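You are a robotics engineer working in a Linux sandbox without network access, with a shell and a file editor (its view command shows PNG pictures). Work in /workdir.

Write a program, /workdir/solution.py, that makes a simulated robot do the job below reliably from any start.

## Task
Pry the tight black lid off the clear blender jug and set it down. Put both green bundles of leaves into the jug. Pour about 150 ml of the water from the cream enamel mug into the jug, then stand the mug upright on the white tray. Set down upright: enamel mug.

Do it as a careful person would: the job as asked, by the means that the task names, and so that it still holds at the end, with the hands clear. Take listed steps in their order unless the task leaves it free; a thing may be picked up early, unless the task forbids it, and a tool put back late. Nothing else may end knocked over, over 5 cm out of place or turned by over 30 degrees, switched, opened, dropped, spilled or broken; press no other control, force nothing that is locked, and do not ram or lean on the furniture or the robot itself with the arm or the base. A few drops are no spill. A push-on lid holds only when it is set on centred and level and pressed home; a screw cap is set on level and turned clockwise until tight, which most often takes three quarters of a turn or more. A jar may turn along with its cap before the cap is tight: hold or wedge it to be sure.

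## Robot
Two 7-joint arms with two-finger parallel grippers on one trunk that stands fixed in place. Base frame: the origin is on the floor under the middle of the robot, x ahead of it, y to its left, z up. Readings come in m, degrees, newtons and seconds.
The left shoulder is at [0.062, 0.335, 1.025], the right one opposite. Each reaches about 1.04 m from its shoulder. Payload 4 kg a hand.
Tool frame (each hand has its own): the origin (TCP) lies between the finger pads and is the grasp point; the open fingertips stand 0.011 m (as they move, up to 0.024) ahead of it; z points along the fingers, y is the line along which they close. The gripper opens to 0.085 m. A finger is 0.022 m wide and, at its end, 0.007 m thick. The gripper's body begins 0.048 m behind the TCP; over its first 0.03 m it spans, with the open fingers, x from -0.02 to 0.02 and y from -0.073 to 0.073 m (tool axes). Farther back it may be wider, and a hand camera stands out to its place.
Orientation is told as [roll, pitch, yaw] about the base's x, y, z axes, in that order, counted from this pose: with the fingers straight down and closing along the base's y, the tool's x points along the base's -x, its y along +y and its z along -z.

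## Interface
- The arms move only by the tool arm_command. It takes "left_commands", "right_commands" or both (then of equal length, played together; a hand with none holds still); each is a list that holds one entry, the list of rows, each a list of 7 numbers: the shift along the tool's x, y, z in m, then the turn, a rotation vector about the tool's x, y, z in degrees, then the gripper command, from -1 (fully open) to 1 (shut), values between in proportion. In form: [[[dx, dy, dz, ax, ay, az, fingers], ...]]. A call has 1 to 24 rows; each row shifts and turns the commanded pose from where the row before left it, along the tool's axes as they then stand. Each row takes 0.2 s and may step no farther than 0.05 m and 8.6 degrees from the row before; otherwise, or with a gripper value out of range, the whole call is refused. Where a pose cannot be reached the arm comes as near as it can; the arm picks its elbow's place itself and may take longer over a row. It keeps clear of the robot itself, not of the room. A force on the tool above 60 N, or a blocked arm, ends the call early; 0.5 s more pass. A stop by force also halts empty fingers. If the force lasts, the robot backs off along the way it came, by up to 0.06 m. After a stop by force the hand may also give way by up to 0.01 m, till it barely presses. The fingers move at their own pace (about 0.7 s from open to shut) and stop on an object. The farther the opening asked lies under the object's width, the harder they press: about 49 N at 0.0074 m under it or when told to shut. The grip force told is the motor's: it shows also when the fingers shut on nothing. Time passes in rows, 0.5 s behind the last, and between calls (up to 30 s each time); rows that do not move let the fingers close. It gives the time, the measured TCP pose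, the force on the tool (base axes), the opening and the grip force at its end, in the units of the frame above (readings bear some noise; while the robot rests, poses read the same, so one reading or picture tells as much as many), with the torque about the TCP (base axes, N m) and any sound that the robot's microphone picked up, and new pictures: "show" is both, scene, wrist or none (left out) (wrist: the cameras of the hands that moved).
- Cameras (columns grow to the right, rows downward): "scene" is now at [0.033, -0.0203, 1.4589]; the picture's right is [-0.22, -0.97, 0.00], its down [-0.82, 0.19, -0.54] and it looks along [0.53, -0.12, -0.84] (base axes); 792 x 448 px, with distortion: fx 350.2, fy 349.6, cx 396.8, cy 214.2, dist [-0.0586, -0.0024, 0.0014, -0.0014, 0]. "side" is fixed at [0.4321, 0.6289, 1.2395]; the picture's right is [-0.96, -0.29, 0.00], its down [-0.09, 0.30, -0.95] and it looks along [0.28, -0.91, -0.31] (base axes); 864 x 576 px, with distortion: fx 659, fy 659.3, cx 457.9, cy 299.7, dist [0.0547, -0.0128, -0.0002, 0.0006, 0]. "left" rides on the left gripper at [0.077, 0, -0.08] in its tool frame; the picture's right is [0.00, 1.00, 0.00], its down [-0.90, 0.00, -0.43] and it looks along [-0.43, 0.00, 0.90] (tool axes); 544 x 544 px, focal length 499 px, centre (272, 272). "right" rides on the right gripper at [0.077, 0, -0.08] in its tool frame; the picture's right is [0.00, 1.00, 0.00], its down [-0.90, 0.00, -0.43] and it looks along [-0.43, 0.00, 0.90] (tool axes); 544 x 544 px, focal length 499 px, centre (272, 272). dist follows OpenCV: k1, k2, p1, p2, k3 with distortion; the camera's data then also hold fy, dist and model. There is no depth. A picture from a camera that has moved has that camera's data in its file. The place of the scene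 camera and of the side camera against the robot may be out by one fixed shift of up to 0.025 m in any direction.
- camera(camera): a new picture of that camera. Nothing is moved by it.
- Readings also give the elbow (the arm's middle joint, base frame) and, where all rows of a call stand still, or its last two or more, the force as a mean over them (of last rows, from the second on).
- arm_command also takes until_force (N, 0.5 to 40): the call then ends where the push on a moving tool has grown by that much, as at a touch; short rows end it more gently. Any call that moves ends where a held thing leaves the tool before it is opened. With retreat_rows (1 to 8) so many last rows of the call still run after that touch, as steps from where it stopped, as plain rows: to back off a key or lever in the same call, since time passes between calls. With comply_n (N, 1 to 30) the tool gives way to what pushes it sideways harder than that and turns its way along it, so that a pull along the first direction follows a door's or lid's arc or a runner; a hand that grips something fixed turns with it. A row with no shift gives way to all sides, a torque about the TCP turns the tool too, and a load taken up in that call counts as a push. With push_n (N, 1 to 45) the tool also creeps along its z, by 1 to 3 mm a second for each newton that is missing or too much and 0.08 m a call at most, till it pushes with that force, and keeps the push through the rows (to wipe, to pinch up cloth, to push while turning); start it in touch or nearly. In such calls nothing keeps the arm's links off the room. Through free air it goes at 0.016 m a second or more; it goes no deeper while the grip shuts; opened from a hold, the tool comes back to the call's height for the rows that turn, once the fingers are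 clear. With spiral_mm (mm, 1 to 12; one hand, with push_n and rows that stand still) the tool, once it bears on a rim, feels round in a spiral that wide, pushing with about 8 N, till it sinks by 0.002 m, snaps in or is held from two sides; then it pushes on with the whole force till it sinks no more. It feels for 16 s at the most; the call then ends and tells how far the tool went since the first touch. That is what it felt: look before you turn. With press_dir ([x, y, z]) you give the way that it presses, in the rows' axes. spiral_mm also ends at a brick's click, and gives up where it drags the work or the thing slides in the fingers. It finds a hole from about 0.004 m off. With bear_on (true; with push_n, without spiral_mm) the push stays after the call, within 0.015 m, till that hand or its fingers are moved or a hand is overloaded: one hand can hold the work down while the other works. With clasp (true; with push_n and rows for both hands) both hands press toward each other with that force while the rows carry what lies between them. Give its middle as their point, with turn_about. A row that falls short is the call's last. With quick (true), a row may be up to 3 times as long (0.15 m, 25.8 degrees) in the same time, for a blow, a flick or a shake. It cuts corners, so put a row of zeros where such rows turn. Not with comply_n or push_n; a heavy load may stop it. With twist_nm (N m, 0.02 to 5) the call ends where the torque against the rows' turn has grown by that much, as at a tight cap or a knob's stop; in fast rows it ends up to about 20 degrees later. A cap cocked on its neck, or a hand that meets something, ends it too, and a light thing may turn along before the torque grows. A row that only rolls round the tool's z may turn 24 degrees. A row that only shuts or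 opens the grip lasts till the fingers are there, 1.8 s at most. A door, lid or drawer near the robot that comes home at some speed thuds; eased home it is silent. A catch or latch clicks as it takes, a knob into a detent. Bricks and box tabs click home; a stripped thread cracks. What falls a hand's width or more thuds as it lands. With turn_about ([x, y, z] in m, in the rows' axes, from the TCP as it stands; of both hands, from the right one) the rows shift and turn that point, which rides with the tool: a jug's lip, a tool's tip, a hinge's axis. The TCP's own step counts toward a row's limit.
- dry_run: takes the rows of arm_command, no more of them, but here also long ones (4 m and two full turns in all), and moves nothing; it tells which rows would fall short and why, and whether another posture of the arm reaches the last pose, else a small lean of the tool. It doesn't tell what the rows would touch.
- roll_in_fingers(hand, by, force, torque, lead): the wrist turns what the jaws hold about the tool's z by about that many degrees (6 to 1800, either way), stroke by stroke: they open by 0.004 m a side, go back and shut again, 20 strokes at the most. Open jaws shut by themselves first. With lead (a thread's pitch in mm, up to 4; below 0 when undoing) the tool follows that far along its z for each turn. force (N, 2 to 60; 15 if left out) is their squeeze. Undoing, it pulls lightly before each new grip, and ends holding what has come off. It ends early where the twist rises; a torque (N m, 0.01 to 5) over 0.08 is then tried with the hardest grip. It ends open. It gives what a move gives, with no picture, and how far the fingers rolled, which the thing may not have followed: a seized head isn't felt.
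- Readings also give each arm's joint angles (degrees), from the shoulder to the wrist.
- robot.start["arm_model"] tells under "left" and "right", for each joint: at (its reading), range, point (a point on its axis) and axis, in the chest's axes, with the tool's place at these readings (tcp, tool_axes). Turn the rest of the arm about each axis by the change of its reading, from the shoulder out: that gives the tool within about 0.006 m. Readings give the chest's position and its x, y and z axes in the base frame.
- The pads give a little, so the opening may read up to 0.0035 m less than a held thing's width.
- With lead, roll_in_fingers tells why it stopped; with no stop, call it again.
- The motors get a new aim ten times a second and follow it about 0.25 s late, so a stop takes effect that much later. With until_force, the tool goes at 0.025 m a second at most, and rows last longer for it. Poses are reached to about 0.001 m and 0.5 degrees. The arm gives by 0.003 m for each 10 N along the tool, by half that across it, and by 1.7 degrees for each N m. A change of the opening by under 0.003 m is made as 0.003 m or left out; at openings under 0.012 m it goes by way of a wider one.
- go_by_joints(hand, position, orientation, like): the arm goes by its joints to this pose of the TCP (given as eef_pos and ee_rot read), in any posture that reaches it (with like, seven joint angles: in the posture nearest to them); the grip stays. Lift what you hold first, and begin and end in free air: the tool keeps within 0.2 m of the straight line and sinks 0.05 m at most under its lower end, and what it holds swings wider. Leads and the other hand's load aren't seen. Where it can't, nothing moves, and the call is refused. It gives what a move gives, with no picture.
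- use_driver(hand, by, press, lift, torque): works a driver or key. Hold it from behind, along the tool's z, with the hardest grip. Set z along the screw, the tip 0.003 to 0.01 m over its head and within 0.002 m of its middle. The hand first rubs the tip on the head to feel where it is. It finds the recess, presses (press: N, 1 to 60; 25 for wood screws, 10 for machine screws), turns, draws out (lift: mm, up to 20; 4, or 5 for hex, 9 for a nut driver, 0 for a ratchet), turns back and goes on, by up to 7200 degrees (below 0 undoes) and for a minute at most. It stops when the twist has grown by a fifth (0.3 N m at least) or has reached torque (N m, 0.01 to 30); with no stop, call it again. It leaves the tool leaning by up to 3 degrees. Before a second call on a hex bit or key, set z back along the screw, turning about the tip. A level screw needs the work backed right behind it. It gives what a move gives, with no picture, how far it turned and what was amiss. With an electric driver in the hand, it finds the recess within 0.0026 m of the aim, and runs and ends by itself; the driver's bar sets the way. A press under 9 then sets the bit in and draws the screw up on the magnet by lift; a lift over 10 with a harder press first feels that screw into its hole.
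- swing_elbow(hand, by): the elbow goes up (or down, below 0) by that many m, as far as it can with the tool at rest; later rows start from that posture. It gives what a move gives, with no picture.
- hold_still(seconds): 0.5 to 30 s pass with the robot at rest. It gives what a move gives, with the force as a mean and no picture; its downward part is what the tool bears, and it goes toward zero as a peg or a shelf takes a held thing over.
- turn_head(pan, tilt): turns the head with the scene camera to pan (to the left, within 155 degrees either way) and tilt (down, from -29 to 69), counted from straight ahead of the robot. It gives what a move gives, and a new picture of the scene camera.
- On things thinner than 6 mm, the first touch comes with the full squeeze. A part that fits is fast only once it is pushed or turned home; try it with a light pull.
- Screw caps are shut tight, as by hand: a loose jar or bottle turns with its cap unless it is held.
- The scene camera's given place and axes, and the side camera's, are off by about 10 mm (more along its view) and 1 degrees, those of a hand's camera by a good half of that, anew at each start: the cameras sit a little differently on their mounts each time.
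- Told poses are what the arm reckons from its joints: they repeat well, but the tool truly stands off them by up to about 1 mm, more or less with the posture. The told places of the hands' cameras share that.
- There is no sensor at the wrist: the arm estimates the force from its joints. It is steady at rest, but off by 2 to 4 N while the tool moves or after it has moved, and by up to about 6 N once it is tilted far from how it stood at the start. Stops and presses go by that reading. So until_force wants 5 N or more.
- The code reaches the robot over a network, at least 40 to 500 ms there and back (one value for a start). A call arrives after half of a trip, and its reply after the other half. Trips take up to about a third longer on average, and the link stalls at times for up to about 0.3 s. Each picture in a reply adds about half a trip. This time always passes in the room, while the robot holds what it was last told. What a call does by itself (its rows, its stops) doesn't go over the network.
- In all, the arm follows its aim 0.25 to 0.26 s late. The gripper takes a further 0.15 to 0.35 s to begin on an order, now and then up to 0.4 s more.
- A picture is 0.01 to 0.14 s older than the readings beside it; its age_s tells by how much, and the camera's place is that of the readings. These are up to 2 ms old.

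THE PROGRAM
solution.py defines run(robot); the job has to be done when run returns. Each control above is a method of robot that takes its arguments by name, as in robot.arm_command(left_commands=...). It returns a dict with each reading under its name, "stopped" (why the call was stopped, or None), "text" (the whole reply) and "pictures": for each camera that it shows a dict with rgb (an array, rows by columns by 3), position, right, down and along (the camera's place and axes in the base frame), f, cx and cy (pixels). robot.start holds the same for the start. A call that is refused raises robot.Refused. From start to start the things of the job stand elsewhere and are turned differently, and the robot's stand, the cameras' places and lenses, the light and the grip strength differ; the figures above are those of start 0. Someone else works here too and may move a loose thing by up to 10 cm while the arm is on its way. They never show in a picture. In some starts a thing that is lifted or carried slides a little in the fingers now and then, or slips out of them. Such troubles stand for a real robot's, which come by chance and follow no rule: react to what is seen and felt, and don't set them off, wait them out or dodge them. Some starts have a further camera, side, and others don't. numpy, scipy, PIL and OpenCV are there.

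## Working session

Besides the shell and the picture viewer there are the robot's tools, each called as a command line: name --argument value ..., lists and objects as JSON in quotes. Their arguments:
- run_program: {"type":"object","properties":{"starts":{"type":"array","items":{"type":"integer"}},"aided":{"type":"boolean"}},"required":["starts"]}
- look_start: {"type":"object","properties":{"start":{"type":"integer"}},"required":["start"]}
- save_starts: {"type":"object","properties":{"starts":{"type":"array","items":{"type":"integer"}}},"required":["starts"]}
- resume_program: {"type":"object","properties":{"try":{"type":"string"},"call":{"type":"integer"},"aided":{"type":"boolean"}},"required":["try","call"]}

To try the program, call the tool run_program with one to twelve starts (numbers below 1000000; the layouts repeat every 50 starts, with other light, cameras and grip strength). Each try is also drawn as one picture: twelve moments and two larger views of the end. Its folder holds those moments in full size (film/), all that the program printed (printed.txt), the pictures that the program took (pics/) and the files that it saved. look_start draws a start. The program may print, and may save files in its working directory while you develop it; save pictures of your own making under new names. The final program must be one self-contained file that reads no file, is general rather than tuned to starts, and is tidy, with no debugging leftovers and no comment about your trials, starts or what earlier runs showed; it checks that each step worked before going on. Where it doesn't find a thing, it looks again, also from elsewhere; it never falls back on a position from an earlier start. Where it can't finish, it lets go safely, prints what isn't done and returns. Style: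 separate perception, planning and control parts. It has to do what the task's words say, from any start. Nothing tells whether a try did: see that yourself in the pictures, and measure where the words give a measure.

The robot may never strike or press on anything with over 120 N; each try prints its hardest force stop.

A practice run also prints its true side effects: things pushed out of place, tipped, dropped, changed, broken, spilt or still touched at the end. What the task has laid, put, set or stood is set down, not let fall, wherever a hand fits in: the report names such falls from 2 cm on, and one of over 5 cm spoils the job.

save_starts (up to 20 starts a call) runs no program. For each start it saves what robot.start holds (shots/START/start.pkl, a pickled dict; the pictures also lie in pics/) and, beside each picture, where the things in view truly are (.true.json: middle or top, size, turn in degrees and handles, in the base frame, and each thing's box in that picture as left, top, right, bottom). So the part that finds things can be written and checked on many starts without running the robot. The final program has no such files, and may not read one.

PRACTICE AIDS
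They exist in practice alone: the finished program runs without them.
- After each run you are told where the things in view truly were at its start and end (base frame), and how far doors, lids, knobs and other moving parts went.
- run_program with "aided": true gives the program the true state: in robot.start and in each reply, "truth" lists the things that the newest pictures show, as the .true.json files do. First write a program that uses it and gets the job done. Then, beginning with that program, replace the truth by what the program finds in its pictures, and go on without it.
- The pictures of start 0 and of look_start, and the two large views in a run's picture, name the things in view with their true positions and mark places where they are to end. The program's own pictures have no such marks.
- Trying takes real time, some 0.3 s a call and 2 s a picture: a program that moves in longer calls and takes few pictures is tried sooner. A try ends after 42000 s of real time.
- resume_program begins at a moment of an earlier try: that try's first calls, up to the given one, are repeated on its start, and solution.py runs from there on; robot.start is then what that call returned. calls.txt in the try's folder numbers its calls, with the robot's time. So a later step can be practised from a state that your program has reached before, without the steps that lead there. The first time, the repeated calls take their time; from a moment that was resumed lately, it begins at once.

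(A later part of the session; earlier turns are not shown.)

run_program --starts '[102,151,153,155,157,160,161,162,165,170,173,178]' --aided true

```text
start 102: the program ran to its end; ended at 541 s after 239 calls; force stops 0; side effects: none; picture: runs/055_start102/film.png
truly, at the start (base frame, m): blender jug middle [0.857, -0.468, 0.853], turned 91.0 degrees; pandan bundle middle [0.732, 0.008, 0.787], turned -163.0 degrees; pandan bundle middle [0.747, -0.05, 0.783], turned -155.0 degrees; enamel cup middle [0.684, 0.152, 0.805], turned 0.0 degrees; draining tray top [0.772, -0.123, 0.764], turned -163.0 degrees; pandan tea box middle [0.705, -0.615, 1.197], turned 0.0 degrees
truly, at the end (base frame, m): blender jug middle [0.858, -0.463, 0.853], turned 89.0 degrees; pandan bundle middle [0.868, -0.513, 0.918], turned 12.0 degrees; pandan bundle middle [0.862, -0.482, 0.842], turned 44.0 degrees; enamel cup middle [0.752, -0.045, 0.809], turned -38.0 degrees; draining tray top [0.772, -0.123, 0.764], turned -163.0 degrees; oven heat dial middle [0.635, -1.078, 1.03], turned to 0.0 degrees (shut 0.0, open 270.0); oven door middle [0.658, -0.796, 0.981], turned to 0.0 degrees (shut 0.0, open 88.0)
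truly, parts that move: oven door turns from 0 (shut) to 88 (open) degrees: 0 at the start, 0 to 0 on the way, 0 at the end; oven heat dial turns from 0 (shut) to 270 (open) degrees: 0 at the start, 0 to 0 on the way, 0 at the end; waffle maker lid turns from 0 (shut) to 95 (open) degrees: -0 at the start, -0 to -0 on the way, -0 at the end; waffle maker socket switch turns from -7 (shut) to 7 (open) degrees: -7 at the start, -7 to -7 on the way, -7 at the end; blender rotor turns from 0 (shut) to 360 (open) degrees: 0 at the start, -3.4 to 0.8 on the way, -3.4 at the end; oven socket switch turns from -7 (shut) to 7 (open) degrees: 7 at the start, 7 to 7 on the way, 7 at the end; sideboard top drawer slides from 0 (shut) to 280 (open) mm: 0 at the start, 0 to 0 on the way, 0 at the end; middle sideboard left door turns from 0 (shut) to 92 (open) degrees: 0 at the start, 0 to 0 on the way, 0 at the end
[71] pry_lid: it slipped out of the fingers
[85] set_lid_down: the lid is not where it was
[198] Poured about 145 ml.
[238] All done.

start 151: the program ran to its end; ended at 413 s after 173 calls; force stops 0; side effects: none; picture: runs/055_start151/film.png
truly, at the start (base frame, m): blender jug middle [0.684, -0.199, 0.853], turned 26.0 degrees; pandan bundle middle [0.779, -0.018, 0.787], turned -8.0 degrees; pandan bundle middle [0.79, 0.041, 0.783], turned 0.0 degrees; enamel cup middle [0.579, 0.324, 0.805], turned -5.0 degrees; draining tray top [0.798, 0.118, 0.764], turned -8.0 degrees; pandan tea box middle [0.655, -0.515, 1.197], turned 0.0 degrees; oven door middle [0.608, -0.696, 0.981], turned to 0.0 degrees (shut 0.0, open 88.0)
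truly, at the end (base frame, m): blender jug middle [0.684, -0.198, 0.853], turned 29.0 degrees; pandan bundle middle [0.658, -0.231, 0.857], turned 143.0 degrees; pandan bundle middle [0.669, -0.182, 0.855], turned -138.0 degrees; enamel cup middle [0.811, 0.203, 0.809], turned -7.0 degrees; draining tray top [0.798, 0.118, 0.764], turned -8.0 degrees; oven heat dial middle [0.585, -0.978, 1.03], turned to 0.0 degrees (shut 0.0, open 270.0); oven timer middle [0.585, -0.978, 0.9], turned to 0.0 degrees (shut 0.0, open 270.0); oven door middle [0.608, -0.696, 0.981], turned to 0.0 degrees (shut 0.0, open 88.0)
truly, parts that move: oven door turns from 0 (shut) to 88 (open) degrees: 0 at the start, 0 to 0 on the way, 0 at the end; oven heat dial turns from 0 (shut) to 270 (open) degrees: 0 at the start, 0 to 0 on the way, 0 at the end; oven timer turns from 0 (shut) to 270 (open) degrees: 0 at the start, 0 to 0 on the way, 0 at the end; waffle maker lid turns from 0 (shut) to 95 (open) degrees: -0 at the start, -0 to -0 on the way, -0 at the end; blender rotor turns from 0 (shut) to 360 (open) degrees: 0 at the start, 0 to 2.5 on the way, 0.4 at the end; waffle maker socket switch turns from -7 (shut) to 7 (open) degrees: -7 at the start, -7 to -7 on the way, -7 at the end; oven socket switch turns from -7 (shut) to 7 (open) degrees: 7 at the start, 7 to 7 on the way, 7 at the end; sideboard top drawer slides from 0 (shut) to 280 (open) mm: 0 at the start, 0 to 0 on the way, 0 at the end
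[156] Poured about 152 ml.
[173] All done.

start 153: the program ran to its end; ended at 413 s after 179 calls; force stops 0; side effects: none; picture: runs/055_start153/film.png
truly, at the start (base frame, m): blender jug middle [0.738, -0.347, 0.853], turned 172.0 degrees; pandan bundle middle [0.603, -0.047, 0.787], turned -95.0 degrees; pandan bundle middle [0.662, -0.055, 0.783], turned -87.0 degrees; enamel cup middle [0.618, 0.151, 0.805], turned 8.0 degrees; draining tray top [0.739, -0.059, 0.764], turned -95.0 degrees; pandan tea box middle [0.655, -0.565, 1.197], turned 0.0 degrees; oven door middle [0.608, -0.746, 0.981], turned to 0.0 degrees (shut 0.0, open 88.0)
truly, at the end (base frame, m): blender jug middle [0.739, -0.347, 0.853], turned 168.0 degrees; pandan bundle middle [0.78, -0.36, 0.852], turned 39.0 degrees; pandan bundle middle [0.74, -0.336, 0.855], turned 28.0 degrees; enamel cup middle [0.737, -0.077, 0.809], turned -52.0 degrees; draining tray top [0.739, -0.059, 0.764], turned -95.0 degrees; oven heat dial middle [0.585, -1.028, 1.03], turned to 0.0 degrees (shut 0.0, open 270.0); oven timer middle [0.585, -1.028, 0.9], turned to 0.0 degrees (shut 0.0, open 270.0); oven door middle [0.608, -0.746, 0.981], turned to 0.0 degrees (shut 0.0, open 88.0)
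truly, parts that move: oven door turns from 0 (shut) to 88 (open) degrees: 0 at the start, 0 to 0 on the way, 0 at the end; oven heat dial turns from 0 (shut) to 270 (open) degrees: 0 at the start, 0 to 0 on the way, 0 at the end; oven timer turns from 0 (shut) to 270 (open) degrees: 0 at the start, 0 to 0 on the way, 0 at the end; waffle maker lid turns from 0 (shut) to 95 (open) degrees: -0 at the start, -0 to -0 on the way, -0 at the end; blender rotor turns from 0 (shut) to 360 (open) degrees: -0 at the start, -7.1 to -0 on the way, -7.1 at the end; waffle maker socket switch turns from -7 (shut) to 7 (open) degrees: -7 at the start, -7 to -7 on the way, -7 at the end; oven socket switch turns from -7 (shut) to 7 (open) degrees: 7 at the start, 7 to 7 on the way, 7 at the end; sideboard top drawer slides from 0 (shut) to 280 (open) mm: 0 at the start, 0 to 0 on the way, 0 at the end
[162] Poured about 151 ml.
[179] All done.

start 155: the program ran to its end; ended at 408 s after 166 calls; force stops 0; side effects: none; picture: runs/055_start155/film.png
truly, at the start (base frame, m): blender jug middle [0.692, -0.224, 0.853], turned 48.0 degrees; pandan bundle middle [0.551, 0.029, 0.787], turned -83.0 degrees; pandan bundle middle [0.61, 0.033, 0.783], turned -75.0 degrees; enamel cup middle [0.837, 0.287, 0.805], turned -11.0 degrees; draining tray top [0.687, 0.046, 0.764], turned -82.0 degrees; pandan tea box middle [0.655, -0.565, 1.197], turned 0.0 degrees; oven door middle [0.608, -0.746, 0.981], turned to 0.0 degrees (shut 0.0, open 88.0)
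truly, at the end (base frame, m): blender jug middle [0.691, -0.224, 0.853], turned 52.0 degrees; pandan bundle middle [0.694, -0.242, 0.844], turned 49.0 degrees; pandan bundle middle [0.66, -0.232, 0.881], turned -120.0 degrees; enamel cup middle [0.766, 0.068, 0.809], turned -22.0 degrees; draining tray top [0.687, 0.046, 0.764], turned -83.0 degrees; oven heat dial middle [0.585, -1.028, 1.03], turned to 0.0 degrees (shut 0.0, open 270.0); oven timer middle [0.585, -1.028, 0.9], turned to 0.0 degrees (shut 0.0, open 270.0); oven door middle [0.608, -0.746, 0.981], turned to 0.0 degrees (shut 0.0, open 88.0)
truly, parts that move: oven door turns from 0 (shut) to 88 (open) degrees: 0 at the start, 0 to 0 on the way, 0 at the end; oven heat dial turns from 0 (shut) to 270 (open) degrees: 0 at the start, 0 to 0 on the way, 0 at the end; oven timer turns from 0 (shut) to 270 (open) degrees: 0 at the start, 0 to 0 on the way, 0 at the end; waffle maker lid turns from 0 (shut) to 95 (open) degrees: -0 at the start, -0 to -0 on the way, -0 at the end; blender rotor turns from 0 (shut) to 360 (open) degrees: 0 at the start, -10.1 to 0 on the way, -10.1 at the end; waffle maker socket switch turns from -7 (shut) to 7 (open) degrees: -7 at the start, -7 to -7 on the way, -7 at the end; sideboard top drawer slides from 0 (shut) to 280 (open) mm: 0 at the start, 0 to 0 on the way, 0 at the end; oven socket switch turns from -7 (shut) to 7 (open) degrees: 7 at the start, 7 to 7 on the way, 7 at the end
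[149] Poured about 142 ml.
[166] All done.

start 157: the program ran to its end; ended at 532 s after 209 calls; force stops 0; side effects: none; picture: runs/055_start157/film.png
truly, at the start (base frame, m): blender jug middle [0.593, -0.424, 0.853], turned -115.0 degrees; pandan bundle middle [0.829, 0.07, 0.787], turned 115.0 degrees; pandan bundle middle [0.774, 0.048, 0.783], turned 123.0 degrees; enamel cup middle [0.575, 0.277, 0.805], turned 85.0 degrees; draining tray top [0.705, 0.012, 0.764], turned 115.0 degrees; blender lid middle [0.603, -0.403, 0.963], turned -114.0 degrees; pandan tea box middle [0.655, -0.565, 1.197], turned 0.0 degrees
truly, at the end (base frame, m): blender jug middle [0.589, -0.416, 0.853], turned -120.0 degrees; pandan bundle middle [0.619, -0.404, 0.898], turned -109.0 degrees; pandan bundle middle [0.594, -0.4, 0.842], turned -110.0 degrees; enamel cup middle [0.762, 0.067, 0.809], turned 82.0 degrees; draining tray top [0.705, 0.012, 0.764], turned 115.0 degrees; oven heat dial middle [0.585, -1.028, 1.03], turned to 0.0 degrees (shut 0.0, open 270.0); oven timer middle [0.585, -1.028, 0.9], turned to 0.0 degrees (shut 0.0, open 270.0); oven door middle [0.608, -0.746, 0.981], turned to 0.0 degrees (shut 0.0, open 88.0)
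truly, parts that move: oven door turns from 0 (shut) to 88 (open) degrees: 0 at the start, 0 to 0 on the way, 0 at the end; blender rotor turns from 0 (shut) to 360 (open) degrees: -0 at the start, -21.8 to -0 on the way, -21.8 at the end; oven heat dial turns from 0 (shut) to 270 (open) degrees: 0 at the start, 0 to 0 on the way, 0 at the end; oven timer turns from 0 (shut) to 270 (open) degrees: 0 at the start, 0 to 0 on the way, 0 at the end; waffle maker lid turns from 0 (shut) to 95 (open) degrees: -0 at the start, -0 to -0 on the way, -0 at the end; waffle maker socket switch turns from -7 (shut) to 7 (open) degrees: -7 at the start, -7 to -7 on the way, -7 at the end; oven socket switch turns from -7 (shut) to 7 (open) degrees: 7 at the start, 7 to 7 on the way, 7 at the end; sideboard top drawer slides from 0 (shut) to 280 (open) mm: 0 at the start, 0 to 0 on the way, 0 at the end
[176] Poured about 150 ml.
[209] All done.

start 160: the program ran to its end; ended at 412 s after 162 calls; force stops 0; side effects: none; picture: runs/055_start160/film.png
truly, at the start (base frame, m): blender jug middle [0.641, -0.188, 0.853], turned 30.0 degrees; pandan bundle middle [0.594, 0.108, 0.787], turned -87.0 degrees; pandan bundle middle [0.654, 0.108, 0.783], turned -79.0 degrees; enamel cup middle [0.57, 0.325, 0.805], turned 0.0 degrees; draining tray top [0.731, 0.116, 0.764], turned -86.0 degrees; pandan tea box middle [0.655, -0.565, 1.197], turned 0.0 degrees; oven door middle [0.608, -0.746, 0.981], turned to 0.0 degrees (shut 0.0, open 88.0)
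truly, at the end (base frame, m): blender jug middle [0.643, -0.188, 0.853], turned 33.0 degrees; pandan bundle middle [0.639, -0.217, 0.85], turned 13.0 degrees; pandan bundle middle [0.618, -0.176, 0.851], turned 8.0 degrees; enamel cup middle [0.742, 0.129, 0.809], turned -8.0 degrees; draining tray top [0.731, 0.116, 0.764], turned -86.0 degrees; oven timer middle [0.585, -1.028, 0.9], turned to 0.0 degrees (shut 0.0, open 270.0); oven door middle [0.608, -0.746, 0.981], turned to 0.0 degrees (shut 0.0, open 88.0)
truly, parts that move: oven door turns from 0 (shut) to 88 (open) degrees: 0 at the start, 0 to 0 on the way, 0 at the end; oven timer turns from 0 (shut) to 270 (open) degrees: 0 at the start, 0 to 0 on the way, 0 at the end; waffle maker lid turns from 0 (shut) to 95 (open) degrees: -0 at the start, -0 to -0 on the way, -0 at the end; blender rotor turns from 0 (shut) to 360 (open) degrees: 0 at the start, 0 to 3.8 on the way, 0.9 at the end; sideboard top drawer slides from 0 (shut) to 280 (open) mm: 0 at the start, 0 to 0 on the way, 0 at the end; waffle maker socket switch turns from -7 (shut) to 7 (open) degrees: -7 at the start, -7 to -7 on the way, -7 at the end; oven socket switch turns from -7 (shut) to 7 (open) degrees: 7 at the start, 7 to 7 on the way, 7 at the end; far sideboard door turns from 0 (shut) to 92 (open) degrees: 0 at the start, 0 to 0 on the way, 0 at the end
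[148] Poured about 157 ml.
[162] All done.

start 161: the program ran to its end; ended at 388 s after 171 calls; force stops 0; side effects: none; picture: runs/055_start161/film.png
truly, at the start (base frame, m): blender jug middle [0.786, -0.264, 0.853], turned 120.0 degrees; pandan bundle middle [0.7, -0.097, 0.787], turned 0.0 degrees; pandan bundle middle [0.703, -0.038, 0.783], turned 8.0 degrees; enamel cup middle [0.615, 0.296, 0.805], turned 8.0 degrees; draining tray top [0.7, 0.04, 0.764], turned 0.0 degrees; oven door middle [0.608, -0.696, 0.981], turned to 0.0 degrees (shut 0.0, open 88.0); pandan tea box middle [0.655, -0.515, 1.197], turned 0.0 degrees
truly, at the end (base frame, m): blender jug middle [0.788, -0.263, 0.853], turned 119.0 degrees; pandan bundle middle [0.805, -0.26, 0.894], turned -34.0 degrees; pandan bundle middle [0.794, -0.289, 0.845], turned 9.0 degrees; enamel cup middle [0.72, -0.043, 0.809], turned -68.0 degrees; draining tray top [0.7, 0.04, 0.764], turned 0.0 degrees; oven heat dial middle [0.585, -0.978, 1.03], turned to 0.0 degrees (shut 0.0, open 270.0); oven timer middle [0.585, -0.978, 0.9], turned to 0.0 degrees (shut 0.0, open 270.0); oven door middle [0.608, -0.696, 0.981], turned to 0.0 degrees (shut 0.0, open 88.0)
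truly, parts that move: oven door turns from 0 (shut) to 88 (open) degrees: 0 at the start, 0 to 0 on the way, 0 at the end; oven heat dial turns from 0 (shut) to 270 (open) degrees: 0 at the start, 0 to 0 on the way, 0 at the end; oven timer turns from 0 (shut) to 270 (open) degrees: 0 at the start, 0 to 0 on the way, 0 at the end; waffle maker lid turns from 0 (shut) to 95 (open) degrees: -0 at the start, -0 to -0 on the way, -0 at the end; blender rotor turns from 0 (shut) to 360 (open) degrees: 0 at the start, -2 to 1 on the way, 1 at the end; waffle maker socket switch turns from -7 (shut) to 7 (open) degrees: -7 at the start, -7 to -7 on the way, -7 at the end; oven socket switch turns from -7 (shut) to 7 (open) degrees: 7 at the start, 7 to 7 on the way, 7 at the end; sideboard top drawer slides from 0 (shut) to 280 (open) mm: 0 at the start, 0 to 0 on the way, 0 at the end
[155] Poured about 147 ml.
[171] All done.

start 162: the program ran to its end; ended at 536 s after 212 calls; force stops 0; side effects: none; picture: runs/055_start162/film.png
truly, at the start (base frame, m): blender jug middle [0.724, -0.426, 0.853], turned 141.0 degrees; pandan bundle middle [0.693, 0.153, 0.787], turned 177.0 degrees; pandan bundle middle [0.687, 0.094, 0.783], turned -175.0 degrees; enamel cup middle [0.579, 0.325, 0.805], turned 0.0 degrees; draining tray top [0.686, 0.016, 0.764], turned 177.0 degrees
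truly, at the end (base frame, m): blender jug middle [0.728, -0.424, 0.853], turned 138.0 degrees; pandan bundle middle [0.774, -0.435, 0.906], turned 74.0 degrees; pandan bundle middle [0.739, -0.434, 0.843], turned 99.0 degrees; enamel cup middle [0.703, 0.032, 0.809], turned -61.0 degrees; draining tray top [0.686, 0.016, 0.764], turned 177.0 degrees; oven heat dial middle [0.585, -1.028, 1.03], turned to 0.0 degrees (shut 0.0, open 270.0); oven timer middle [0.585, -1.028, 0.9], turned to 0.0 degrees (shut 0.0, open 270.0); oven door middle [0.608, -0.746, 0.981], turned to 0.0 degrees (shut 0.0, open 88.0)
truly, parts that move: oven door turns from 0 (shut) to 88 (open) degrees: 0 at the start, 0 to 0 on the way, 0 at the end; oven heat dial turns from 0 (shut) to 270 (open) degrees: 0 at the start, 0 to 0 on the way, 0 at the end; oven timer turns from 0 (shut) to 270 (open) degrees: 0 at the start, 0 to 0 on the way, 0 at the end; waffle maker lid turns from 0 (shut) to 95 (open) degrees: -0 at the start, -0 to -0 on the way, -0 at the end; oven socket switch turns from -7 (shut) to 7 (open) degrees: 7 at the start, 7 to 7 on the way, 7 at the end; waffle maker socket switch turns from -7 (shut) to 7 (open) degrees: -7 at the start, -7 to -7 on the way, -7 at the end; blender rotor turns from 0 (shut) to 360 (open) degrees: -0 at the start, -7 to 1 on the way, -7 at the end; sideboard top drawer slides from 0 (shut) to 280 (open) mm: 0 at the start, 0 to 0 on the way, 0 at the end
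[171] Poured about 148 ml.
[212] All done.

start 165: the program ran to its end; ended at 534 s after 221 calls; force stops 0; side effects: none; picture: runs/055_start165/film.png
truly, at the start (base frame, m): blender jug middle [0.692, -0.298, 0.853], turned -109.0 degrees; pandan bundle middle [0.615, -0.027, 0.787], turned -86.0 degrees; pandan bundle middle [0.675, -0.025, 0.783], turned -78.0 degrees; enamel cup middle [0.651, 0.241, 0.805], turned 73.0 degrees; draining tray top [0.752, -0.017, 0.764], turned -86.0 degrees; blender lid middle [0.7, -0.276, 0.963], turned -109.0 degrees; pandan tea box middle [0.655, -0.565, 1.197], turned 0.0 degrees
truly, at the end (base frame, m): blender jug middle [0.691, -0.293, 0.853], turned -108.0 degrees; pandan bundle middle [0.686, -0.258, 0.844], turned 180.0 degrees; pandan bundle middle [0.707, -0.283, 0.884], turned 32.0 degrees; enamel cup middle [0.697, 0.003, 0.809], turned 82.0 degrees; draining tray top [0.752, -0.017, 0.764], turned -86.0 degrees; oven timer middle [0.585, -1.028, 0.9], turned to 0.0 degrees (shut 0.0, open 270.0); oven door middle [0.608, -0.746, 0.981], turned to 0.0 degrees (shut 0.0, open 88.0)
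truly, parts that move: oven door turns from 0 (shut) to 88 (open) degrees: 0 at the start, 0 to 0 on the way, 0 at the end; oven timer turns from 0 (shut) to 270 (open) degrees: 0 at the start, 0 to 0 on the way, 0 at the end; waffle maker lid turns from 0 (shut) to 95 (open) degrees: -0 at the start, -0 to -0 on the way, -0 at the end; blender rotor turns from 0 (shut) to 360 (open) degrees: -0 at the start, -6.2 to -0 on the way, -1.5 at the end; waffle maker socket switch turns from -7 (shut) to 7 (open) degrees: -7 at the start, -7 to -7 on the way, -7 at the end; oven socket switch turns from -7 (shut) to 7 (open) degrees: 7 at the start, 7 to 7 on the way, 7 at the end; sideboard top drawer slides from 0 (shut) to 280 (open) mm: 0 at the start, 0 to 0 on the way, 0 at the end; sideboard middle drawer slides from 0 (shut) to 280 (open) mm: 0 at the start, 0 to 0 on the way, 0 at the end
[183] Poured about 154 ml.
[221] All done.

start 170: the program ran to its end; ended at 544 s after 203 calls; force stops 0; side effects: none; picture: runs/055_start170/film.png
truly, at the start (base frame, m): blender jug middle [0.703, -0.377, 0.853], turned -39.0 degrees; pandan bundle middle [0.647, 0.078, 0.787], turned -110.0 degrees; pandan bundle middle [0.702, 0.055, 0.783], turned -102.0 degrees; enamel cup middle [0.592, 0.275, 0.805], turned 0.0 degrees; draining tray top [0.776, 0.031, 0.764], turned -110.0 degrees; pandan tea box middle [0.655, -0.615, 1.197], turned 0.0 degrees; oven door middle [0.608, -0.796, 0.981], turned to 0.0 degrees (shut 0.0, open 88.0)
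truly, at the end (base frame, m): blender jug middle [0.703, -0.369, 0.853], turned -35.0 degrees; pandan bundle middle [0.683, -0.375, 0.845], turned -42.0 degrees; pandan bundle middle [0.691, -0.332, 0.856], turned -26.0 degrees; enamel cup middle [0.711, 0.05, 0.809], turned -68.0 degrees; draining tray top [0.776, 0.031, 0.764], turned -110.0 degrees; oven door middle [0.608, -0.796, 0.981], turned to 0.0 degrees (shut 0.0, open 88.0)
truly, parts that move: oven door turns from 0 (shut) to 88 (open) degrees: 0 at the start, 0 to 0 on the way, 0 at the end; oven timer turns from 0 (shut) to 270 (open) degrees: 0 at the start, 0 to 0 on the way, 0 at the end; waffle maker lid turns from 0 (shut) to 95 (open) degrees: -0 at the start, -0 to -0 on the way, -0 at the end; blender rotor turns from 0 (shut) to 360 (open) degrees: -0 at the start, -13 to -0 on the way, -13 at the end; waffle maker socket switch turns from -7 (shut) to 7 (open) degrees: -7 at the start, -7 to -7 on the way, -7 at the end; oven socket switch turns from -7 (shut) to 7 (open) degrees: 7 at the start, 7 to 7 on the way, 7 at the end; sideboard top drawer slides from 0 (shut) to 280 (open) mm: 0 at the start, 0 to 0 on the way, 0 at the end
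[170] Poured about 146 ml.
[203] All done.

start 173: the program ran to its end; ended at 543 s after 203 calls; force stops 0; side effects: none; picture: runs/055_start173/film.png
truly, at the start (base frame, m): blender jug middle [0.831, -0.238, 0.853], turned -8.0 degrees; pandan bundle middle [0.675, 0.125, 0.787], turned -88.0 degrees; pandan bundle middle [0.735, 0.124, 0.783], turned -80.0 degrees; enamel cup middle [0.644, 0.325, 0.805], turned 0.0 degrees; draining tray top [0.812, 0.13, 0.764], turned -88.0 degrees
truly, at the end (base frame, m): blender jug middle [0.828, -0.235, 0.853], turned -10.0 degrees; pandan bundle middle [0.79, -0.214, 0.854], turned -177.0 degrees; pandan bundle middle [0.798, -0.253, 0.851], turned 13.0 degrees; enamel cup middle [0.805, 0.127, 0.809], turned -60.0 degrees; draining tray top [0.812, 0.13, 0.764], turned -88.0 degrees; oven heat dial middle [0.635, -1.028, 1.03], turned to 0.0 degrees (shut 0.0, open 270.0)
truly, parts that move: oven heat dial turns from 0 (shut) to 270 (open) degrees: 0 at the start, 0 to 0 on the way, 0 at the end; oven door turns from 0 (shut) to 88 (open) degrees: 0 at the start, 0 to 0 on the way, 0 at the end; waffle maker lid turns from 0 (shut) to 95 (open) degrees: -0 at the start, -0 to -0 on the way, -0 at the end; blender rotor turns from 0 (shut) to 360 (open) degrees: 0 at the start, -5.7 to 0.2 on the way, -4.3 at the end; waffle maker socket switch turns from -7 (shut) to 7 (open) degrees: -7 at the start, -7 to -7 on the way, -7 at the end; oven socket switch turns from -7 (shut) to 7 (open) degrees: 7 at the start, 7 to 7 on the way, 7 at the end; sideboard top drawer slides from 0 (shut) to 280 (open) mm: 0 at the start, 0 to 0 on the way, 0 at the end; far sideboard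 door turns from 0 (shut) to 92 (open) degrees: 0 at the start, 0 to 0 on the way, 0 at the end
[165] Poured about 145 ml.
[203] All done.

start 178: the program ran to its end; ended at 498 s after 214 calls; force stops 0; side effects: none; picture: runs/055_start178/film.png
truly, at the start (base frame, m): blender jug middle [0.622, -0.389, 0.853], turned -49.0 degrees; pandan bundle middle [0.859, 0.026, 0.787], turned 91.0 degrees; pandan bundle middle [0.799, 0.028, 0.783], turned 98.0 degrees; enamel cup middle [0.571, 0.325, 0.805], turned 0.0 degrees; draining tray top [0.722, 0.024, 0.764], turned 91.0 degrees; blender lid middle [0.607, -0.371, 0.963], turned -49.0 degrees; pandan tea box middle [0.655, -0.565, 1.197], turned 0.0 degrees
truly, at the end (base frame, m): blender jug middle [0.627, -0.377, 0.853], turned -43.0 degrees; pandan bundle middle [0.626, -0.379, 0.851], turned 10.0 degrees; pandan bundle middle [0.603, -0.336, 0.854], turned 162.0 degrees; enamel cup middle [0.701, 0.021, 0.809], turned -61.0 degrees; draining tray top [0.722, 0.024, 0.764], turned 91.0 degrees; oven heat dial middle [0.585, -1.028, 1.03], turned to 0.0 degrees (shut 0.0, open 270.0); oven timer middle [0.585, -1.028, 0.9], turned to 0.0 degrees (shut 0.0, open 270.0); oven door middle [0.608, -0.746, 0.981], turned to 0.0 degrees (shut 0.0, open 88.0)
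truly, parts that move: oven door turns from 0 (shut) to 88 (open) degrees: 0 at the start, 0 to 0 on the way, 0 at the end; oven heat dial turns from 0 (shut) to 270 (open) degrees: 0 at the start, 0 to 0 on the way, 0 at the end; oven timer turns from 0 (shut) to 270 (open) degrees: 0 at the start, 0 to 0 on the way, 0 at the end; blender rotor turns from 0 (shut) to 360 (open) degrees: 0 at the start, -1.3 to 0.8 on the way, -1.3 at the end; waffle maker lid turns from 0 (shut) to 95 (open) degrees: -0 at the start, -0 to -0 on the way, -0 at the end; waffle maker socket switch turns from -7 (shut) to 7 (open) degrees: -7 at the start, -7 to -7 on the way, -7 at the end; oven socket switch turns from -7 (shut) to 7 (open) degrees: 7 at the start, 7 to 7 on the way, 7 at the end; sideboard top drawer slides from 0 (shut) to 280 (open) mm: 0 at the start, 0 to 0 on the way, 0 at the end
[174] Poured about 147 ml.
[213] All done.
```

```bash
cd /workdir; ls; ls runs 2>/dev/null | tail -20; cat build.sh; wc -l src/*.py
```

```text
__pycache__
build.sh
dev
pics
runs
shots
solution.py
src
start0
053_start118
053_start121
053_start124
053_start127
053_start69
053_start75
053_start79
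054_start127
055_start102
055_start151
055_start153
055_start155
055_start157
055_start160
055_start161
055_start162
055_start165
055_start170
055_start173
055_start178
#!/bin/bash
cd /workdir; cat src/[a-z]_*.py "$@" > solution.py; python3 -m py_compile solution.py && wc -l solution.py
    84 src/a_head.py
    98 src/b_geom.py
   430 src/c_perc.py
   308 src/d_plan.py
   486 src/e_task.py
   220 src/f_ctrl.py
   318 src/g_base.py
   501 src/h_job.py
  2445 total
```

```bash
cd /workdir; cat dev/lg.sh; W=200 bash dev/lg.sh 055_start102 55 105
```

```text
#!/bin/bash
# usage: lg.sh rundir from to [v]
f=$(ls -d /workdir/runs/$1* | head -1)/log.txt
awk -v a=$2 -v b=$3 '{n=substr($1,2)+0; if(n>=a&&n<=b) print}' $f | { if [ -z "$4" ]; then grep -vE '\] +[lr] [0-9]+ p '; else cat; fi; } | sed -E 's/ +/ /g; s/\b0\.([0-9])/.\1/g' | cut -c1-${W:-230}
[55 t=113] travel [right, a place to wait] -> plan c=.11 [P(.420,-.400,1.120 x@45 z@45/50)] q=[-44. 0. 1. 106. -41. 77. 100.] None cpu .0
[59 t=124] travel [left, the jug's handle] -> plan c=.29 [P(.565,-.154,.877 x@-55 z@-55/20), P(.603,-.208,.853 x@-55 z@-55/20)] q=[ 36. 52. 0. 112. 22. -55. -7.] cpu .1
[60 t=127] travel [right, the lid] -> plan c=.17 [P(.607,-.323,1.047 x@30 z@30/62), P(.635,-.306,.986 x@30 z@30/62), P(.640,-.315,1.011 x@24 z@51/60), P(.640,-.315,1.031 x@24 z@51/60)] q=[ -9. 18. 0. 
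[61 t=127] find_lid [view61, [ .6403 -.3034 .945 ], [.03, .03]] -> [[ .639 -.3026 .945 ], .6141]
[64 t=133] find_lid [view64, [ .6403 -.3034 .945 ], [.03, .03]] -> [[ .6389 -.3022 .945 ], .6142]
[70 t=142] TRUTH blender lid [ .641 -.303 .971 110. 3. ]
[71 t=144] TRUTH blender lid [ .64 -.303 .965 106. 0. ]
[71 t=144] PRINT pry_lid: it slipped out of the fingers
[71 t=144] == recover
[76 t=151] == pry_lid
[76 t=151] == set_lid_down
[79 t=161] travel [left, a place to wait] -> plan c=.21 [P(.420,.400,1.120 x@-45 z@-45/50)] q=[-44. 0. 1. 106. -41. 77. 100.] None cpu .5
[81 t=164] travel [right, a place to look from] -> plan c=.06 [P(.586,-.333,1.194 x@30 z@30/64)] q=[-10. 14. 0. 69. -17. 77. 41.] None cpu .0
[82 t=164] find_lid [view82, [ .6389 -.3022 .945 ], [.06, .06]] -> [[ .6394 -.302 .945 ], .6723]
[84 t=167] travel [right, the lid] -> plan c=.04 [P(.625,-.317,1.053 x@45 z@45/75), P(.637,-.304,.985 x@45 z@45/75), P(.637,-.304,1.035 x@45 z@45/75)] q=[ -5. 28. 0. 70. -12. 73. 53.] None cpu .1
[85 t=167] find_lid [view85, [ .6394 -.302 .945 ], [.03, .03]] -> [[ .6399 -.3026 .945 ], .3697]
[85 t=167] PRINT set_lid_down: the lid is not where it was
[85 t=167] == recover
[86 t=169] == set_lid_down
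[88 t=172] travel [right, a place to look from] -> plan c=.04 [P(.586,-.333,1.194 x@30 z@30/64)] q=[-10. 14. 0. 69. -17. 77. 41.] None cpu .0
[89 t=172] find_lid [view89, [ .6389 -.3022 .945 ], [.06, .06]] -> [[ .6392 -.3021 .945 ], .6754]
[91 t=175] travel [right, the lid] -> plan c=.05 [P(.621,-.313,1.053 x@30 z@30/75), P(.637,-.303,.985 x@30 z@30/75), P(.637,-.303,1.035 x@30 z@30/75)] q=[-3. 26. 0. 74. -9. 68. 35.] None cpu .1
[92 t=175] find_lid [view92, [ .6392 -.3021 .945 ], [.03, .03]] -> [[ .6392 -.3019 .945 ], .3959]
[96 t=183] TRUTH blender lid [ .639 -.302 1.015 106. 0. ]
[96 t=183] reach a place for the lid plan c=2.57 [P(.637,-.303,1.035 x@30 z@30/75), P(.637,-.303,1.035 x@30 z@30/75), P(.646,-.490,1.035 x@-0 z@0/75), P(.646,-.490,.812 x@-0 z@0/75), P(.628,-.490,.880
[97 t=187] TRUTH blender lid [ .649 -.49 1.015 76. 0. ]
[98 t=191] TRUTH blender lid [ .649 -.49 .812 76. 0. ]
[99 t=193] TRUTH blender lid [ .649 -.489 .786 76. 0. ]
[100 t=196] TRUTH blender lid [ .65 -.49 .778 76. 0. ]
[103 t=199] find_lid [view103, [ .649 -.49 .76 ], [.03, .03]] -> [[ .6495 -.4887 .76 ], .5347]
```

```bash
cd /workdir; cat src/a_head.py src/b_geom.py; cat src/h_job.py | head -270
```

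```text
"""Pry the lid off a blender jug, put two bundles of leaves in, pour in 150 ml of water
and stand the mug on the tray.

Parts, in order: dimensions, geometry, perception, planning, control, the job.
Lengths are in metres and angles in degrees. A pose is a 4 x 4 matrix in the base frame.
"""
import itertools
from contextlib import suppress
from dataclasses import dataclass, field, replace
from functools import partial

import cv2
import numpy as np
from scipy import ndimage
from scipy.optimize import brentq, least_squares
from scipy.spatial import cKDTree
from scipy.spatial.transform import Rotation

# ======================================================================================
# Dimensions
# ======================================================================================


@dataclass(frozen=True)
class Vessel:
    """A round vessel. Its frame is at its foot, with x toward the handle."""
    foot_r: float
    rim_r: float
    height: float
    handle_r: float            # from the axis to the middle of the handle's upright bar
    handle_z: tuple            # heights of the handle's lower and upper bar
    bar_r: float
    wall: float = 0.003

    @property
    def bars(self):
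        low, high = self.handle_z
        corners = np.array([(self.foot_r, 0, low), (self.handle_r, 0, low),
                            (self.handle_r, 0, high), (self.rim_r + 0.008, 0, high)])
        return list(zip(corners, corners[1:]))


JUG = Vessel(0.043, 0.0585, 0.185, 0.093, (0.048, 0.162), 0.0075)
MUG = Vessel(0.038, 0.040, 0.090, 0.063, (0.022, 0.073), 0.005)
JUG_FLOOR = 0.022              # with the blades
MUG_FLOOR, MUG_BORE = 0.003, 0.0368
WATER_ML, WATER_TOLERANCE = 150.0, 10.0

LID_R, LID_PLATE, LID_HEIGHT = 0.061, 0.012, 0.036
KNOB_R, KNOB_TOP_R = 0.0195, 0.018
BUNDLE_LENGTH, BUNDLE_R = 0.15, 0.021
LONE_BUNDLE_TOP = JUG_FLOOR + BUNDLE_LENGTH    # as high as a single bundle can stand in the jug

COUNTER_Z, COUNTER_DEPTH = 0.76, 0.47
OVEN_FRONT, OVEN_BACK = 0.08, 0.44             # behind the counter's front edge
TRAY_HALF, TRAY_FLOOR_Z, TRAY_RIM_Z = np.array([0.19, 0.12]), 0.764, 0.776
BOX_HALF, BOX_TOP_Z = np.array([0.13, 0.09]), 0.83

FULL_OPENING = 0.085
PAD_CORNERS = ((-0.007, 0.0), (0.009, 0.0))    # (x, z from the tip) of its innermost and top points
PAD_EDGE_X = -0.011
CAMERA_PLACE, CAMERA_DIP = np.array([0.077, 0.0, -0.08]), 25.5
UP = np.array([0.0, 0.0, 1.0])


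class Failed(Exception):
    """A step could not be done."""


class Refused(Failed):
    """The robot did not take a call."""


class NoWay(Failed):
    """An arm has no free way to where it should go."""


class Missing(Failed):
    """A thing was not found."""


class Slipped(Failed):
    """A held thing left the fingers."""


# ======================================================================================
# Geometry
# ======================================================================================

def unit(vector):
    vector = np.asarray(vector, float)
    return vector / np.maximum(np.linalg.norm(vector, axis=-1, keepdims=True), 1e-12)


def wrap(angle):
    return (angle + 180.0) % 360.0 - 180.0


def heading(azimuth, dip=0.0):
    """Unit vector at this azimuth, dipping below the horizon by dip."""
    azimuth, dip = np.radians(azimuth), np.radians(dip)
    return np.array([np.cos(azimuth) * np.cos(dip), np.sin(azimuth) * np.cos(dip), -np.sin(dip)])


def azimuth_of(vector):
    return float(np.degrees(np.arctan2(vector[1], vector[0])))


def at_height(point, z):
    return np.array([point[0], point[1], z])


def distance_2d(a, b):
    return float(np.hypot(a[0] - b[0], a[1] - b[1]))


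def turn(axis, angle):
    return Rotation.from_rotvec(unit(axis) * np.radians(angle)).as_matrix()


def make_pose(position, axes=np.eye(3)):
    pose = np.eye(4)
    pose[:3, :3], pose[:3, 3] = axes, position
    return pose


def standing_pose(foot, yaw):
    return make_pose(foot, turn(UP, yaw))


def tool_axes(azimuth, dip):
    """Fingers along heading(azimuth, dip), closing horizontally, the camera on top."""
    along, closing = heading(azimuth, dip), heading(azimuth - 90)
    return np.column_stack([np.cross(closing, along), closing, along])


def tilt_of(pose):
    return float(np.degrees(np.arccos(np.clip(pose[2, 2], -1, 1))))


def shifted(pose, offset):
    return make_pose(pose[:3, 3] + offset, pose[:3, :3])


def backed_off(pose, distance):
    return shifted(pose, -distance * pose[:3, 2])


def transform(pose, points):
    """Points (n, 3) carried by one pose or by an array of poses."""
    return points @ np.swapaxes(pose[..., :3, :3], -1, -2) + pose[..., None, :3, 3]


def turn_between(a, b):
    """Rotation vectors in radians, in base axes, that take poses a to poses b."""
    change = b[..., :3, :3] @ np.swapaxes(a[..., :3, :3], -1, -2)
    vectors = Rotation.from_matrix(change.reshape(-1, 3, 3)).as_rotvec()
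    return vectors.reshape(change.shape[:-1])


def separation(a, b):
    """Distance and angle between poses."""
    return (np.linalg.norm(b[..., :3, 3] - a[..., :3, 3], axis=-1),
            np.degrees(np.linalg.norm(turn_between(a, b), axis=-1)))


def densify(keys, step, turn_step):
    """Evenly spaced poses along paths given by their key poses (..., keys, 4, 4)."""
    poses = [keys[..., 0, :, :]]
    for index in range(1, keys.shape[-3]):
        a, b = keys[..., index - 1, :, :], keys[..., index, :, :]
        distance, angle = separation(a, b)
        count = int(np.ceil(max(np.max(distance) / step, np.max(angle) / turn_step, 1e-6)))
        rotation = Rotation.from_rotvec(turn_between(a, b).reshape(-1, 3) / count).as_matrix()
        rotation = rotation.reshape(a.shape[:-2] + (3, 3))
        for _ in range(count):
            pose = poses[-1].copy()
            pose[..., :3, :3] = rotation @ pose[..., :3, :3]
            pose[..., :3, 3] += (b[..., :3, 3] - a[..., :3, 3]) / count
            poses.append(pose)
    return np.stack(poses, axis=-3)



# ======================================================================================
# The job
# ======================================================================================

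class Job(Workspace):
    """The steps of the job. Each starts from what is seen and held, so it can be tried again."""

    def __init__(self, robot):
        super().__init__(robot)
        self.moved_from = None         # where the jug stood, once the robot has moved it
        self.loaded = 0                # bundles in the jug
        self.water_at_start = None

    @property
    def home(self):
        return self.world.jug if self.moved_from is None else self.moved_from

    def survey(self):
        for hand in (self.right, self.left):
            self.calibrate(hand)
        self.locate_room()
        self.locate_mug()
        self.locate_tray()
        self.locate_bundles()

    @staticmethod
    def confirm(name, found, expected, tolerance=0.012):
        """How far a thing is seen off its expected place, if that is little enough to go on."""
        if found is None or distance_2d(found, expected) > tolerance:
            raise Failed(f"the {name} is not where it was")
        return at_height(found - expected, 0)

    def confirm_jug(self, hand):
        near = self.world.jug[:3, 3]
        return self.confirm("jug", self.sight_jug(hand.view(), near, 0.03, faint=True), near)

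    def confirm_watched_jug(self):
        if self.watcher:
            foot = self.watch[2]
            self.confirm("jug", self.sight_jug(self.watcher.view(), foot, 0.03, faint=True), foot, 0.007)

    # ---- moving the jug ----

    @staticmethod
    def carry_plans(world, hand, targets, others=()):
        grips, opening = ((knob_grips(world.seated_lid), KNOB_OPENING) if world.lid_on
                          else (rim_grips(world.jug), RIM_OPENING))
        solids = world.solids("jug") + BODY + list(others)
        for target in targets:
            yield from search(hand.arm, hand.joints, carry_options(world, grips, opening, target),
                              hand_balls(opening), solids)

    def carrier(self, world, targets):
        """The hand that can carry the jug to one of the targets, if any. The knob is the right one's."""
        hands = (self.right,) if world.lid_on else (self.right, self.left)
        return first(hand for hand in hands if first(self.carry_plans(world, hand, targets)))

    def carry_jug(self, hand, targets):
        """Carry the jug low over the counter: by the knob while the lid is on, else by the rim."""
        world = self.world
        opening, width = (KNOB_OPENING, 2 * KNOB_R) if world.lid_on else (RIM_OPENING, JUG.wall)
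        self.park(self.other(hand))
        hand.set_opening(KNOB_OPENING)
        plan = self.travel(hand, self.carry_plans(world, hand, targets, self.other_arm(hand)), "the jug")
        hover, grip, raised, *onward, _, _ = plan.keys
        offset = self.confirm_jug(hand)
        world.jug, hand.way_out = shifted(world.jug, offset), hover
        hand.set_opening(opening)
        hand.move(shifted(hover, offset))
        hand.feel_way(shifted(grip, offset))
        hand.shut_on("jug", world.jug, width)
        self.moved_from = self.home
        self.link.sounds.clear()
        try:
            for key in (shifted(raised, offset), *onward):
                hand.move(key, step=0.008, turn_step=4)
                if world.lid_on and self.link.heard("pop"):
                    break
        finally:
            world.jug = world.settled(hand.pose @ hand.held)
            popped = world.lid_on and self.link.heard("pop")
            if not popped and hand.grips_something:
                hand.lower_to_touch((hand.aim @ hand.held)[2, 3] - world.jug[2, 3])
            hand.way_out = backed_off(hand.pose, 0.07)
        if popped:
            return self.lift_lid()
        hand.let_go(opening)
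        self.stand_aside(self.left)
        self.locate_jug()

    def carry_to_first(self, places, suits):
        """Carry the jug to the first of the places that it can be taken to and that suits."""
        for place in itertools.islice(places, 40):
            hand = self.carrier(self.world, [place])
            if hand and suits(place):
                return self.carry_jug(hand, [place])
        raise NoWay("there is no place to take the jug to")

    def carrier_home(self, place):
        """The hand that could carry the open jug home from this place, if any."""
        return self.carrier(replace(self.world, jug=place, lid_on=False), near_home(self.home))

    def workable(self, place):
        """Whether all that is left to do can be done with the jug here, and it can go home."""
        world = replace(self.world, jug=place)
        opened = replace(world, lid_on=False)
        stays = place is self.world.jug and not world.lid_on
        return bool((not world.lid_on or first(self.pry_plans(world)))
                    and (stays or self.is_home(place) or self.carrier_home(place))
                    and (self.loaded == 2 or self.bundle_hand(opened))
                    and first(self.mug_plans(opened)))

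    def bring_jug(self):
        """Move the jug to where the left hand can work on it, unless it stands there."""
        if not self.workable(self.world.jug):
            self.carry_to_first(work_places(self.world, self.left.arm.shoulder), self.workable)

    def is_home(self, pose):
        distance, angle = separation(pose, self.home)
        return distance < 0.025 and angle < 22

    def return_jug(self):
        if self.moved_from is None:
            return
        self.stand_aside(self.left)
        self.locate_jug()
        if not self.is_home(self.world.jug):
            if not self.carrier_home(self.world.jug):
                self.carry_to_first(stopovers(self.world, self.home), self.carrier_home)
            self.carry_jug(self.carrier_home(self.world.jug) or self.right, near_home(self.home))
        if not self.is_home(self.world.jug):
            raise Failed("the jug is not back in its place")

    # ---- the lid ----

    def pry_plans(self, world):
        """Plans for the left hand on the jug's handle; their detail is some for the right on the knob."""
        left, right = self.left, self.right
        holds = search(left.arm, left.joints, approach(handle_grips(world.jug), 0.07),
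                       hand_balls(HANDLE_OPENING), world.solids("jug handle") + BODY)
        for hold in itertools.islice(holds, 12):
            solids = world.solids("jug lid", "jug inside") + BODY + left.arm.solids(hold.last, HANDLE_OPENING)
            pulls = search(right.arm, right.joints, lid_pries(world.seated_lid), hand_balls(KNOB_OPENING), solids)
            pulls = list(itertools.islice(pulls, 6))
            if pulls:
                yield replace(hold, detail=pulls)

    def pry_lid(self):
        """Hold the jug down by its handle and lever the lid off by its knob."""
        left, right, world = self.left, self.right, self.world
        if world.lid_on:
            self.stand_aside(left)
            self.locate_jug()
            self.bring_jug()
        if not world.lid_on:
            return
        self.stand_aside(right)
        left.set_opening(HANDLE_OPENING)
        right.set_opening(KNOB_OPENING)
        hold = self.travel(left, self.pry_plans(world), "the jug's handle")
        pull = self.travel(right, iter(hold.detail), "the lid")
        left.way_out, right.way_out = hold.keys[0], pull.keys[0]
        left.feel_way(shifted(hold.keys[1], self.confirm_jug(right)))
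        left.shut_on("handle", world.jug, 2 * JUG.bar_r)
        offset = self.confirm_jug(right)
        world.jug = shifted(world.jug, offset)
        right.move(shifted(pull.keys[0], offset))
        right.feel_way(shifted(pull.keys[1], offset))
        right.shut_on("jug", world.jug, 2 * KNOB_R)
        if not right.pull_toward(shifted(pull.keys[2], offset), 48):
            raise Failed("the lid did not come off")
        self.lift_lid()

    def lift_lid(self):
        """Raise the lid that has come loose, and let go of the jug."""
        left, right, world = self.left, self.right, self.world
        world.lid_on, right.way_out = False, None
        right.load, right.held = "lid", shifted(right.held, JUG.height * right.held[:3, 2])
        rise = world.seated_lid[2, 3] + 0.03 - (right.aim @ right.held)[2, 3]
        right.move(shifted(right.aim, max(rise, 0.005) * UP), step=0.006)
        if left.load:
            left.let_go(HANDLE_OPENING)
            left.draw_back()

    def take_loose_lid(self):
        hand, world = self.right, self.world
        hand.set_opening(KNOB_OPENING)
        hover, grip, raised = self.reach(hand, lid_lifts(world.lid), "the lid", ("lid",)).keys
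        place, clarity = find_lid(hand.view(), world.lid[:3, 3], (0.03, 0.03))
        offset = self.confirm("lid", place if clarity > CLEAR_LID else None, world.lid[:3, 3])
        hand.way_out = hover
        hand.move(shifted(hover, offset))
        hand.feel_way(shifted(grip, offset))
        hand.shut_on("lid", shifted(world.lid, offset), 2 * KNOB_R)
        hand.way_out, world.lid = None, None
        hand.move(shifted(raised, offset), step=0.006)

    def set_lid_down(self):
        hand, world = self.right, self.world
        if hand.load != "lid":
            self.stand_aside(self.left)
            with suppress(Missing):
                self.locate_lid()
                if not lies_well(world, self.home):
                    self.take_loose_lid()
        if hand.load == "lid":
            options = placing_options(hand.aim, hand.held, lid_places(world, self.home)[:150],
                                      (0, -30, 30, -60, 60))
            plan = self.reach(hand, options, "a place for the lid", from_here=True)
            hand.move(*plan.keys[1:3], step=0.015, turn_step=4)
            hand.set_down(plan.keys[3])
            world.lid, hand.way_out = make_pose(plan.detail), plan.keys[-1]
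            hand.let_go(KNOB_OPENING)
            hand.draw_back()
            self.confirm("lid", find_lid(hand.view(), plan.detail, (0.03, 0.03))[0], plan.detail)
        self.watch_jug(hand)

    # ---- the bundles ----

    def bundle_plans(self, world, hand, others=()):
        """Plans for taking a bundle in a way that lets it be put into the jug."""
        options = [option for bundle in world.bundles for option in fitting_grips(world, bundle)]
        insertable = {}
        for plan in search(hand.arm, hand.joints, options, hand_balls(BUNDLE_OPENING),
                           world.solids("bundles") + BODY + list(others)):
            held = plan.detail[1]
            slant = tuple(held[:3, 0].round(1))
            if slant not in insertable:
                insertable[slant] = first(self.insertion_plans(world, hand, held, others))
            if insertable[slant]:
                yield plan

    @staticmethod
    def insertion_plans(world, hand, held, others):
        return search(hand.arm, hand.joints, insertion_options(world, held), hand_balls(BUNDLE_OPENING),
                      world.solids("jug inside") + BODY + list(others))

    def bundle_hand(self, world):
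        """The hand that can put a bundle into the jug, if either can."""
        return first(hand for hand in (self.left, self.right) if first(self.bundle_plans(world, hand)))

    def take_bundle(self, hand):
        world = self.world
        hand.set_opening(BUNDLE_OPENING)
        plan = self.make_way(hand, partial(self.bundle_plans, world, hand), "a bundle")
        (bundle, held), (hover, grip, raised) = plan.detail, plan.keys
        world.bundles.sort(key=lambda pose: pose is not bundle)
        if not bundle_lies_at(hand.view(), bundle):
            raise Failed("the bundle is not where it was")
        hand.way_out = hover
        hand.feel_way(grip)
        hand.close_gently(0.0413, 0.03)
        hand.take("bundle", hand.pose @ held)
        hand.way_out, world.bundles = None, world.bundles[1:]
        hand.move(shifted(grip, 0.03 * UP), step=0.006)
        hand.tighten()
        hand.move(raised, step=0.012)

    def insert_bundle(self, hand):
        planner = partial(self.insertion_plans, self.world, hand, hand.held)
        above, deep = self.make_way(hand, planner, "the jug's mouth").keys
        hand.tighten()
        self.confirm_watched_jug()
        hand.way_out = above
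        hand.move(deep, step=0.005, until_force=6)
        if above[2, 3] - hand.aim[2, 3] < 0.06:
            raise Failed("the bundle did not go in")
        hand.let_go(BUNDLE_OPENING)
```

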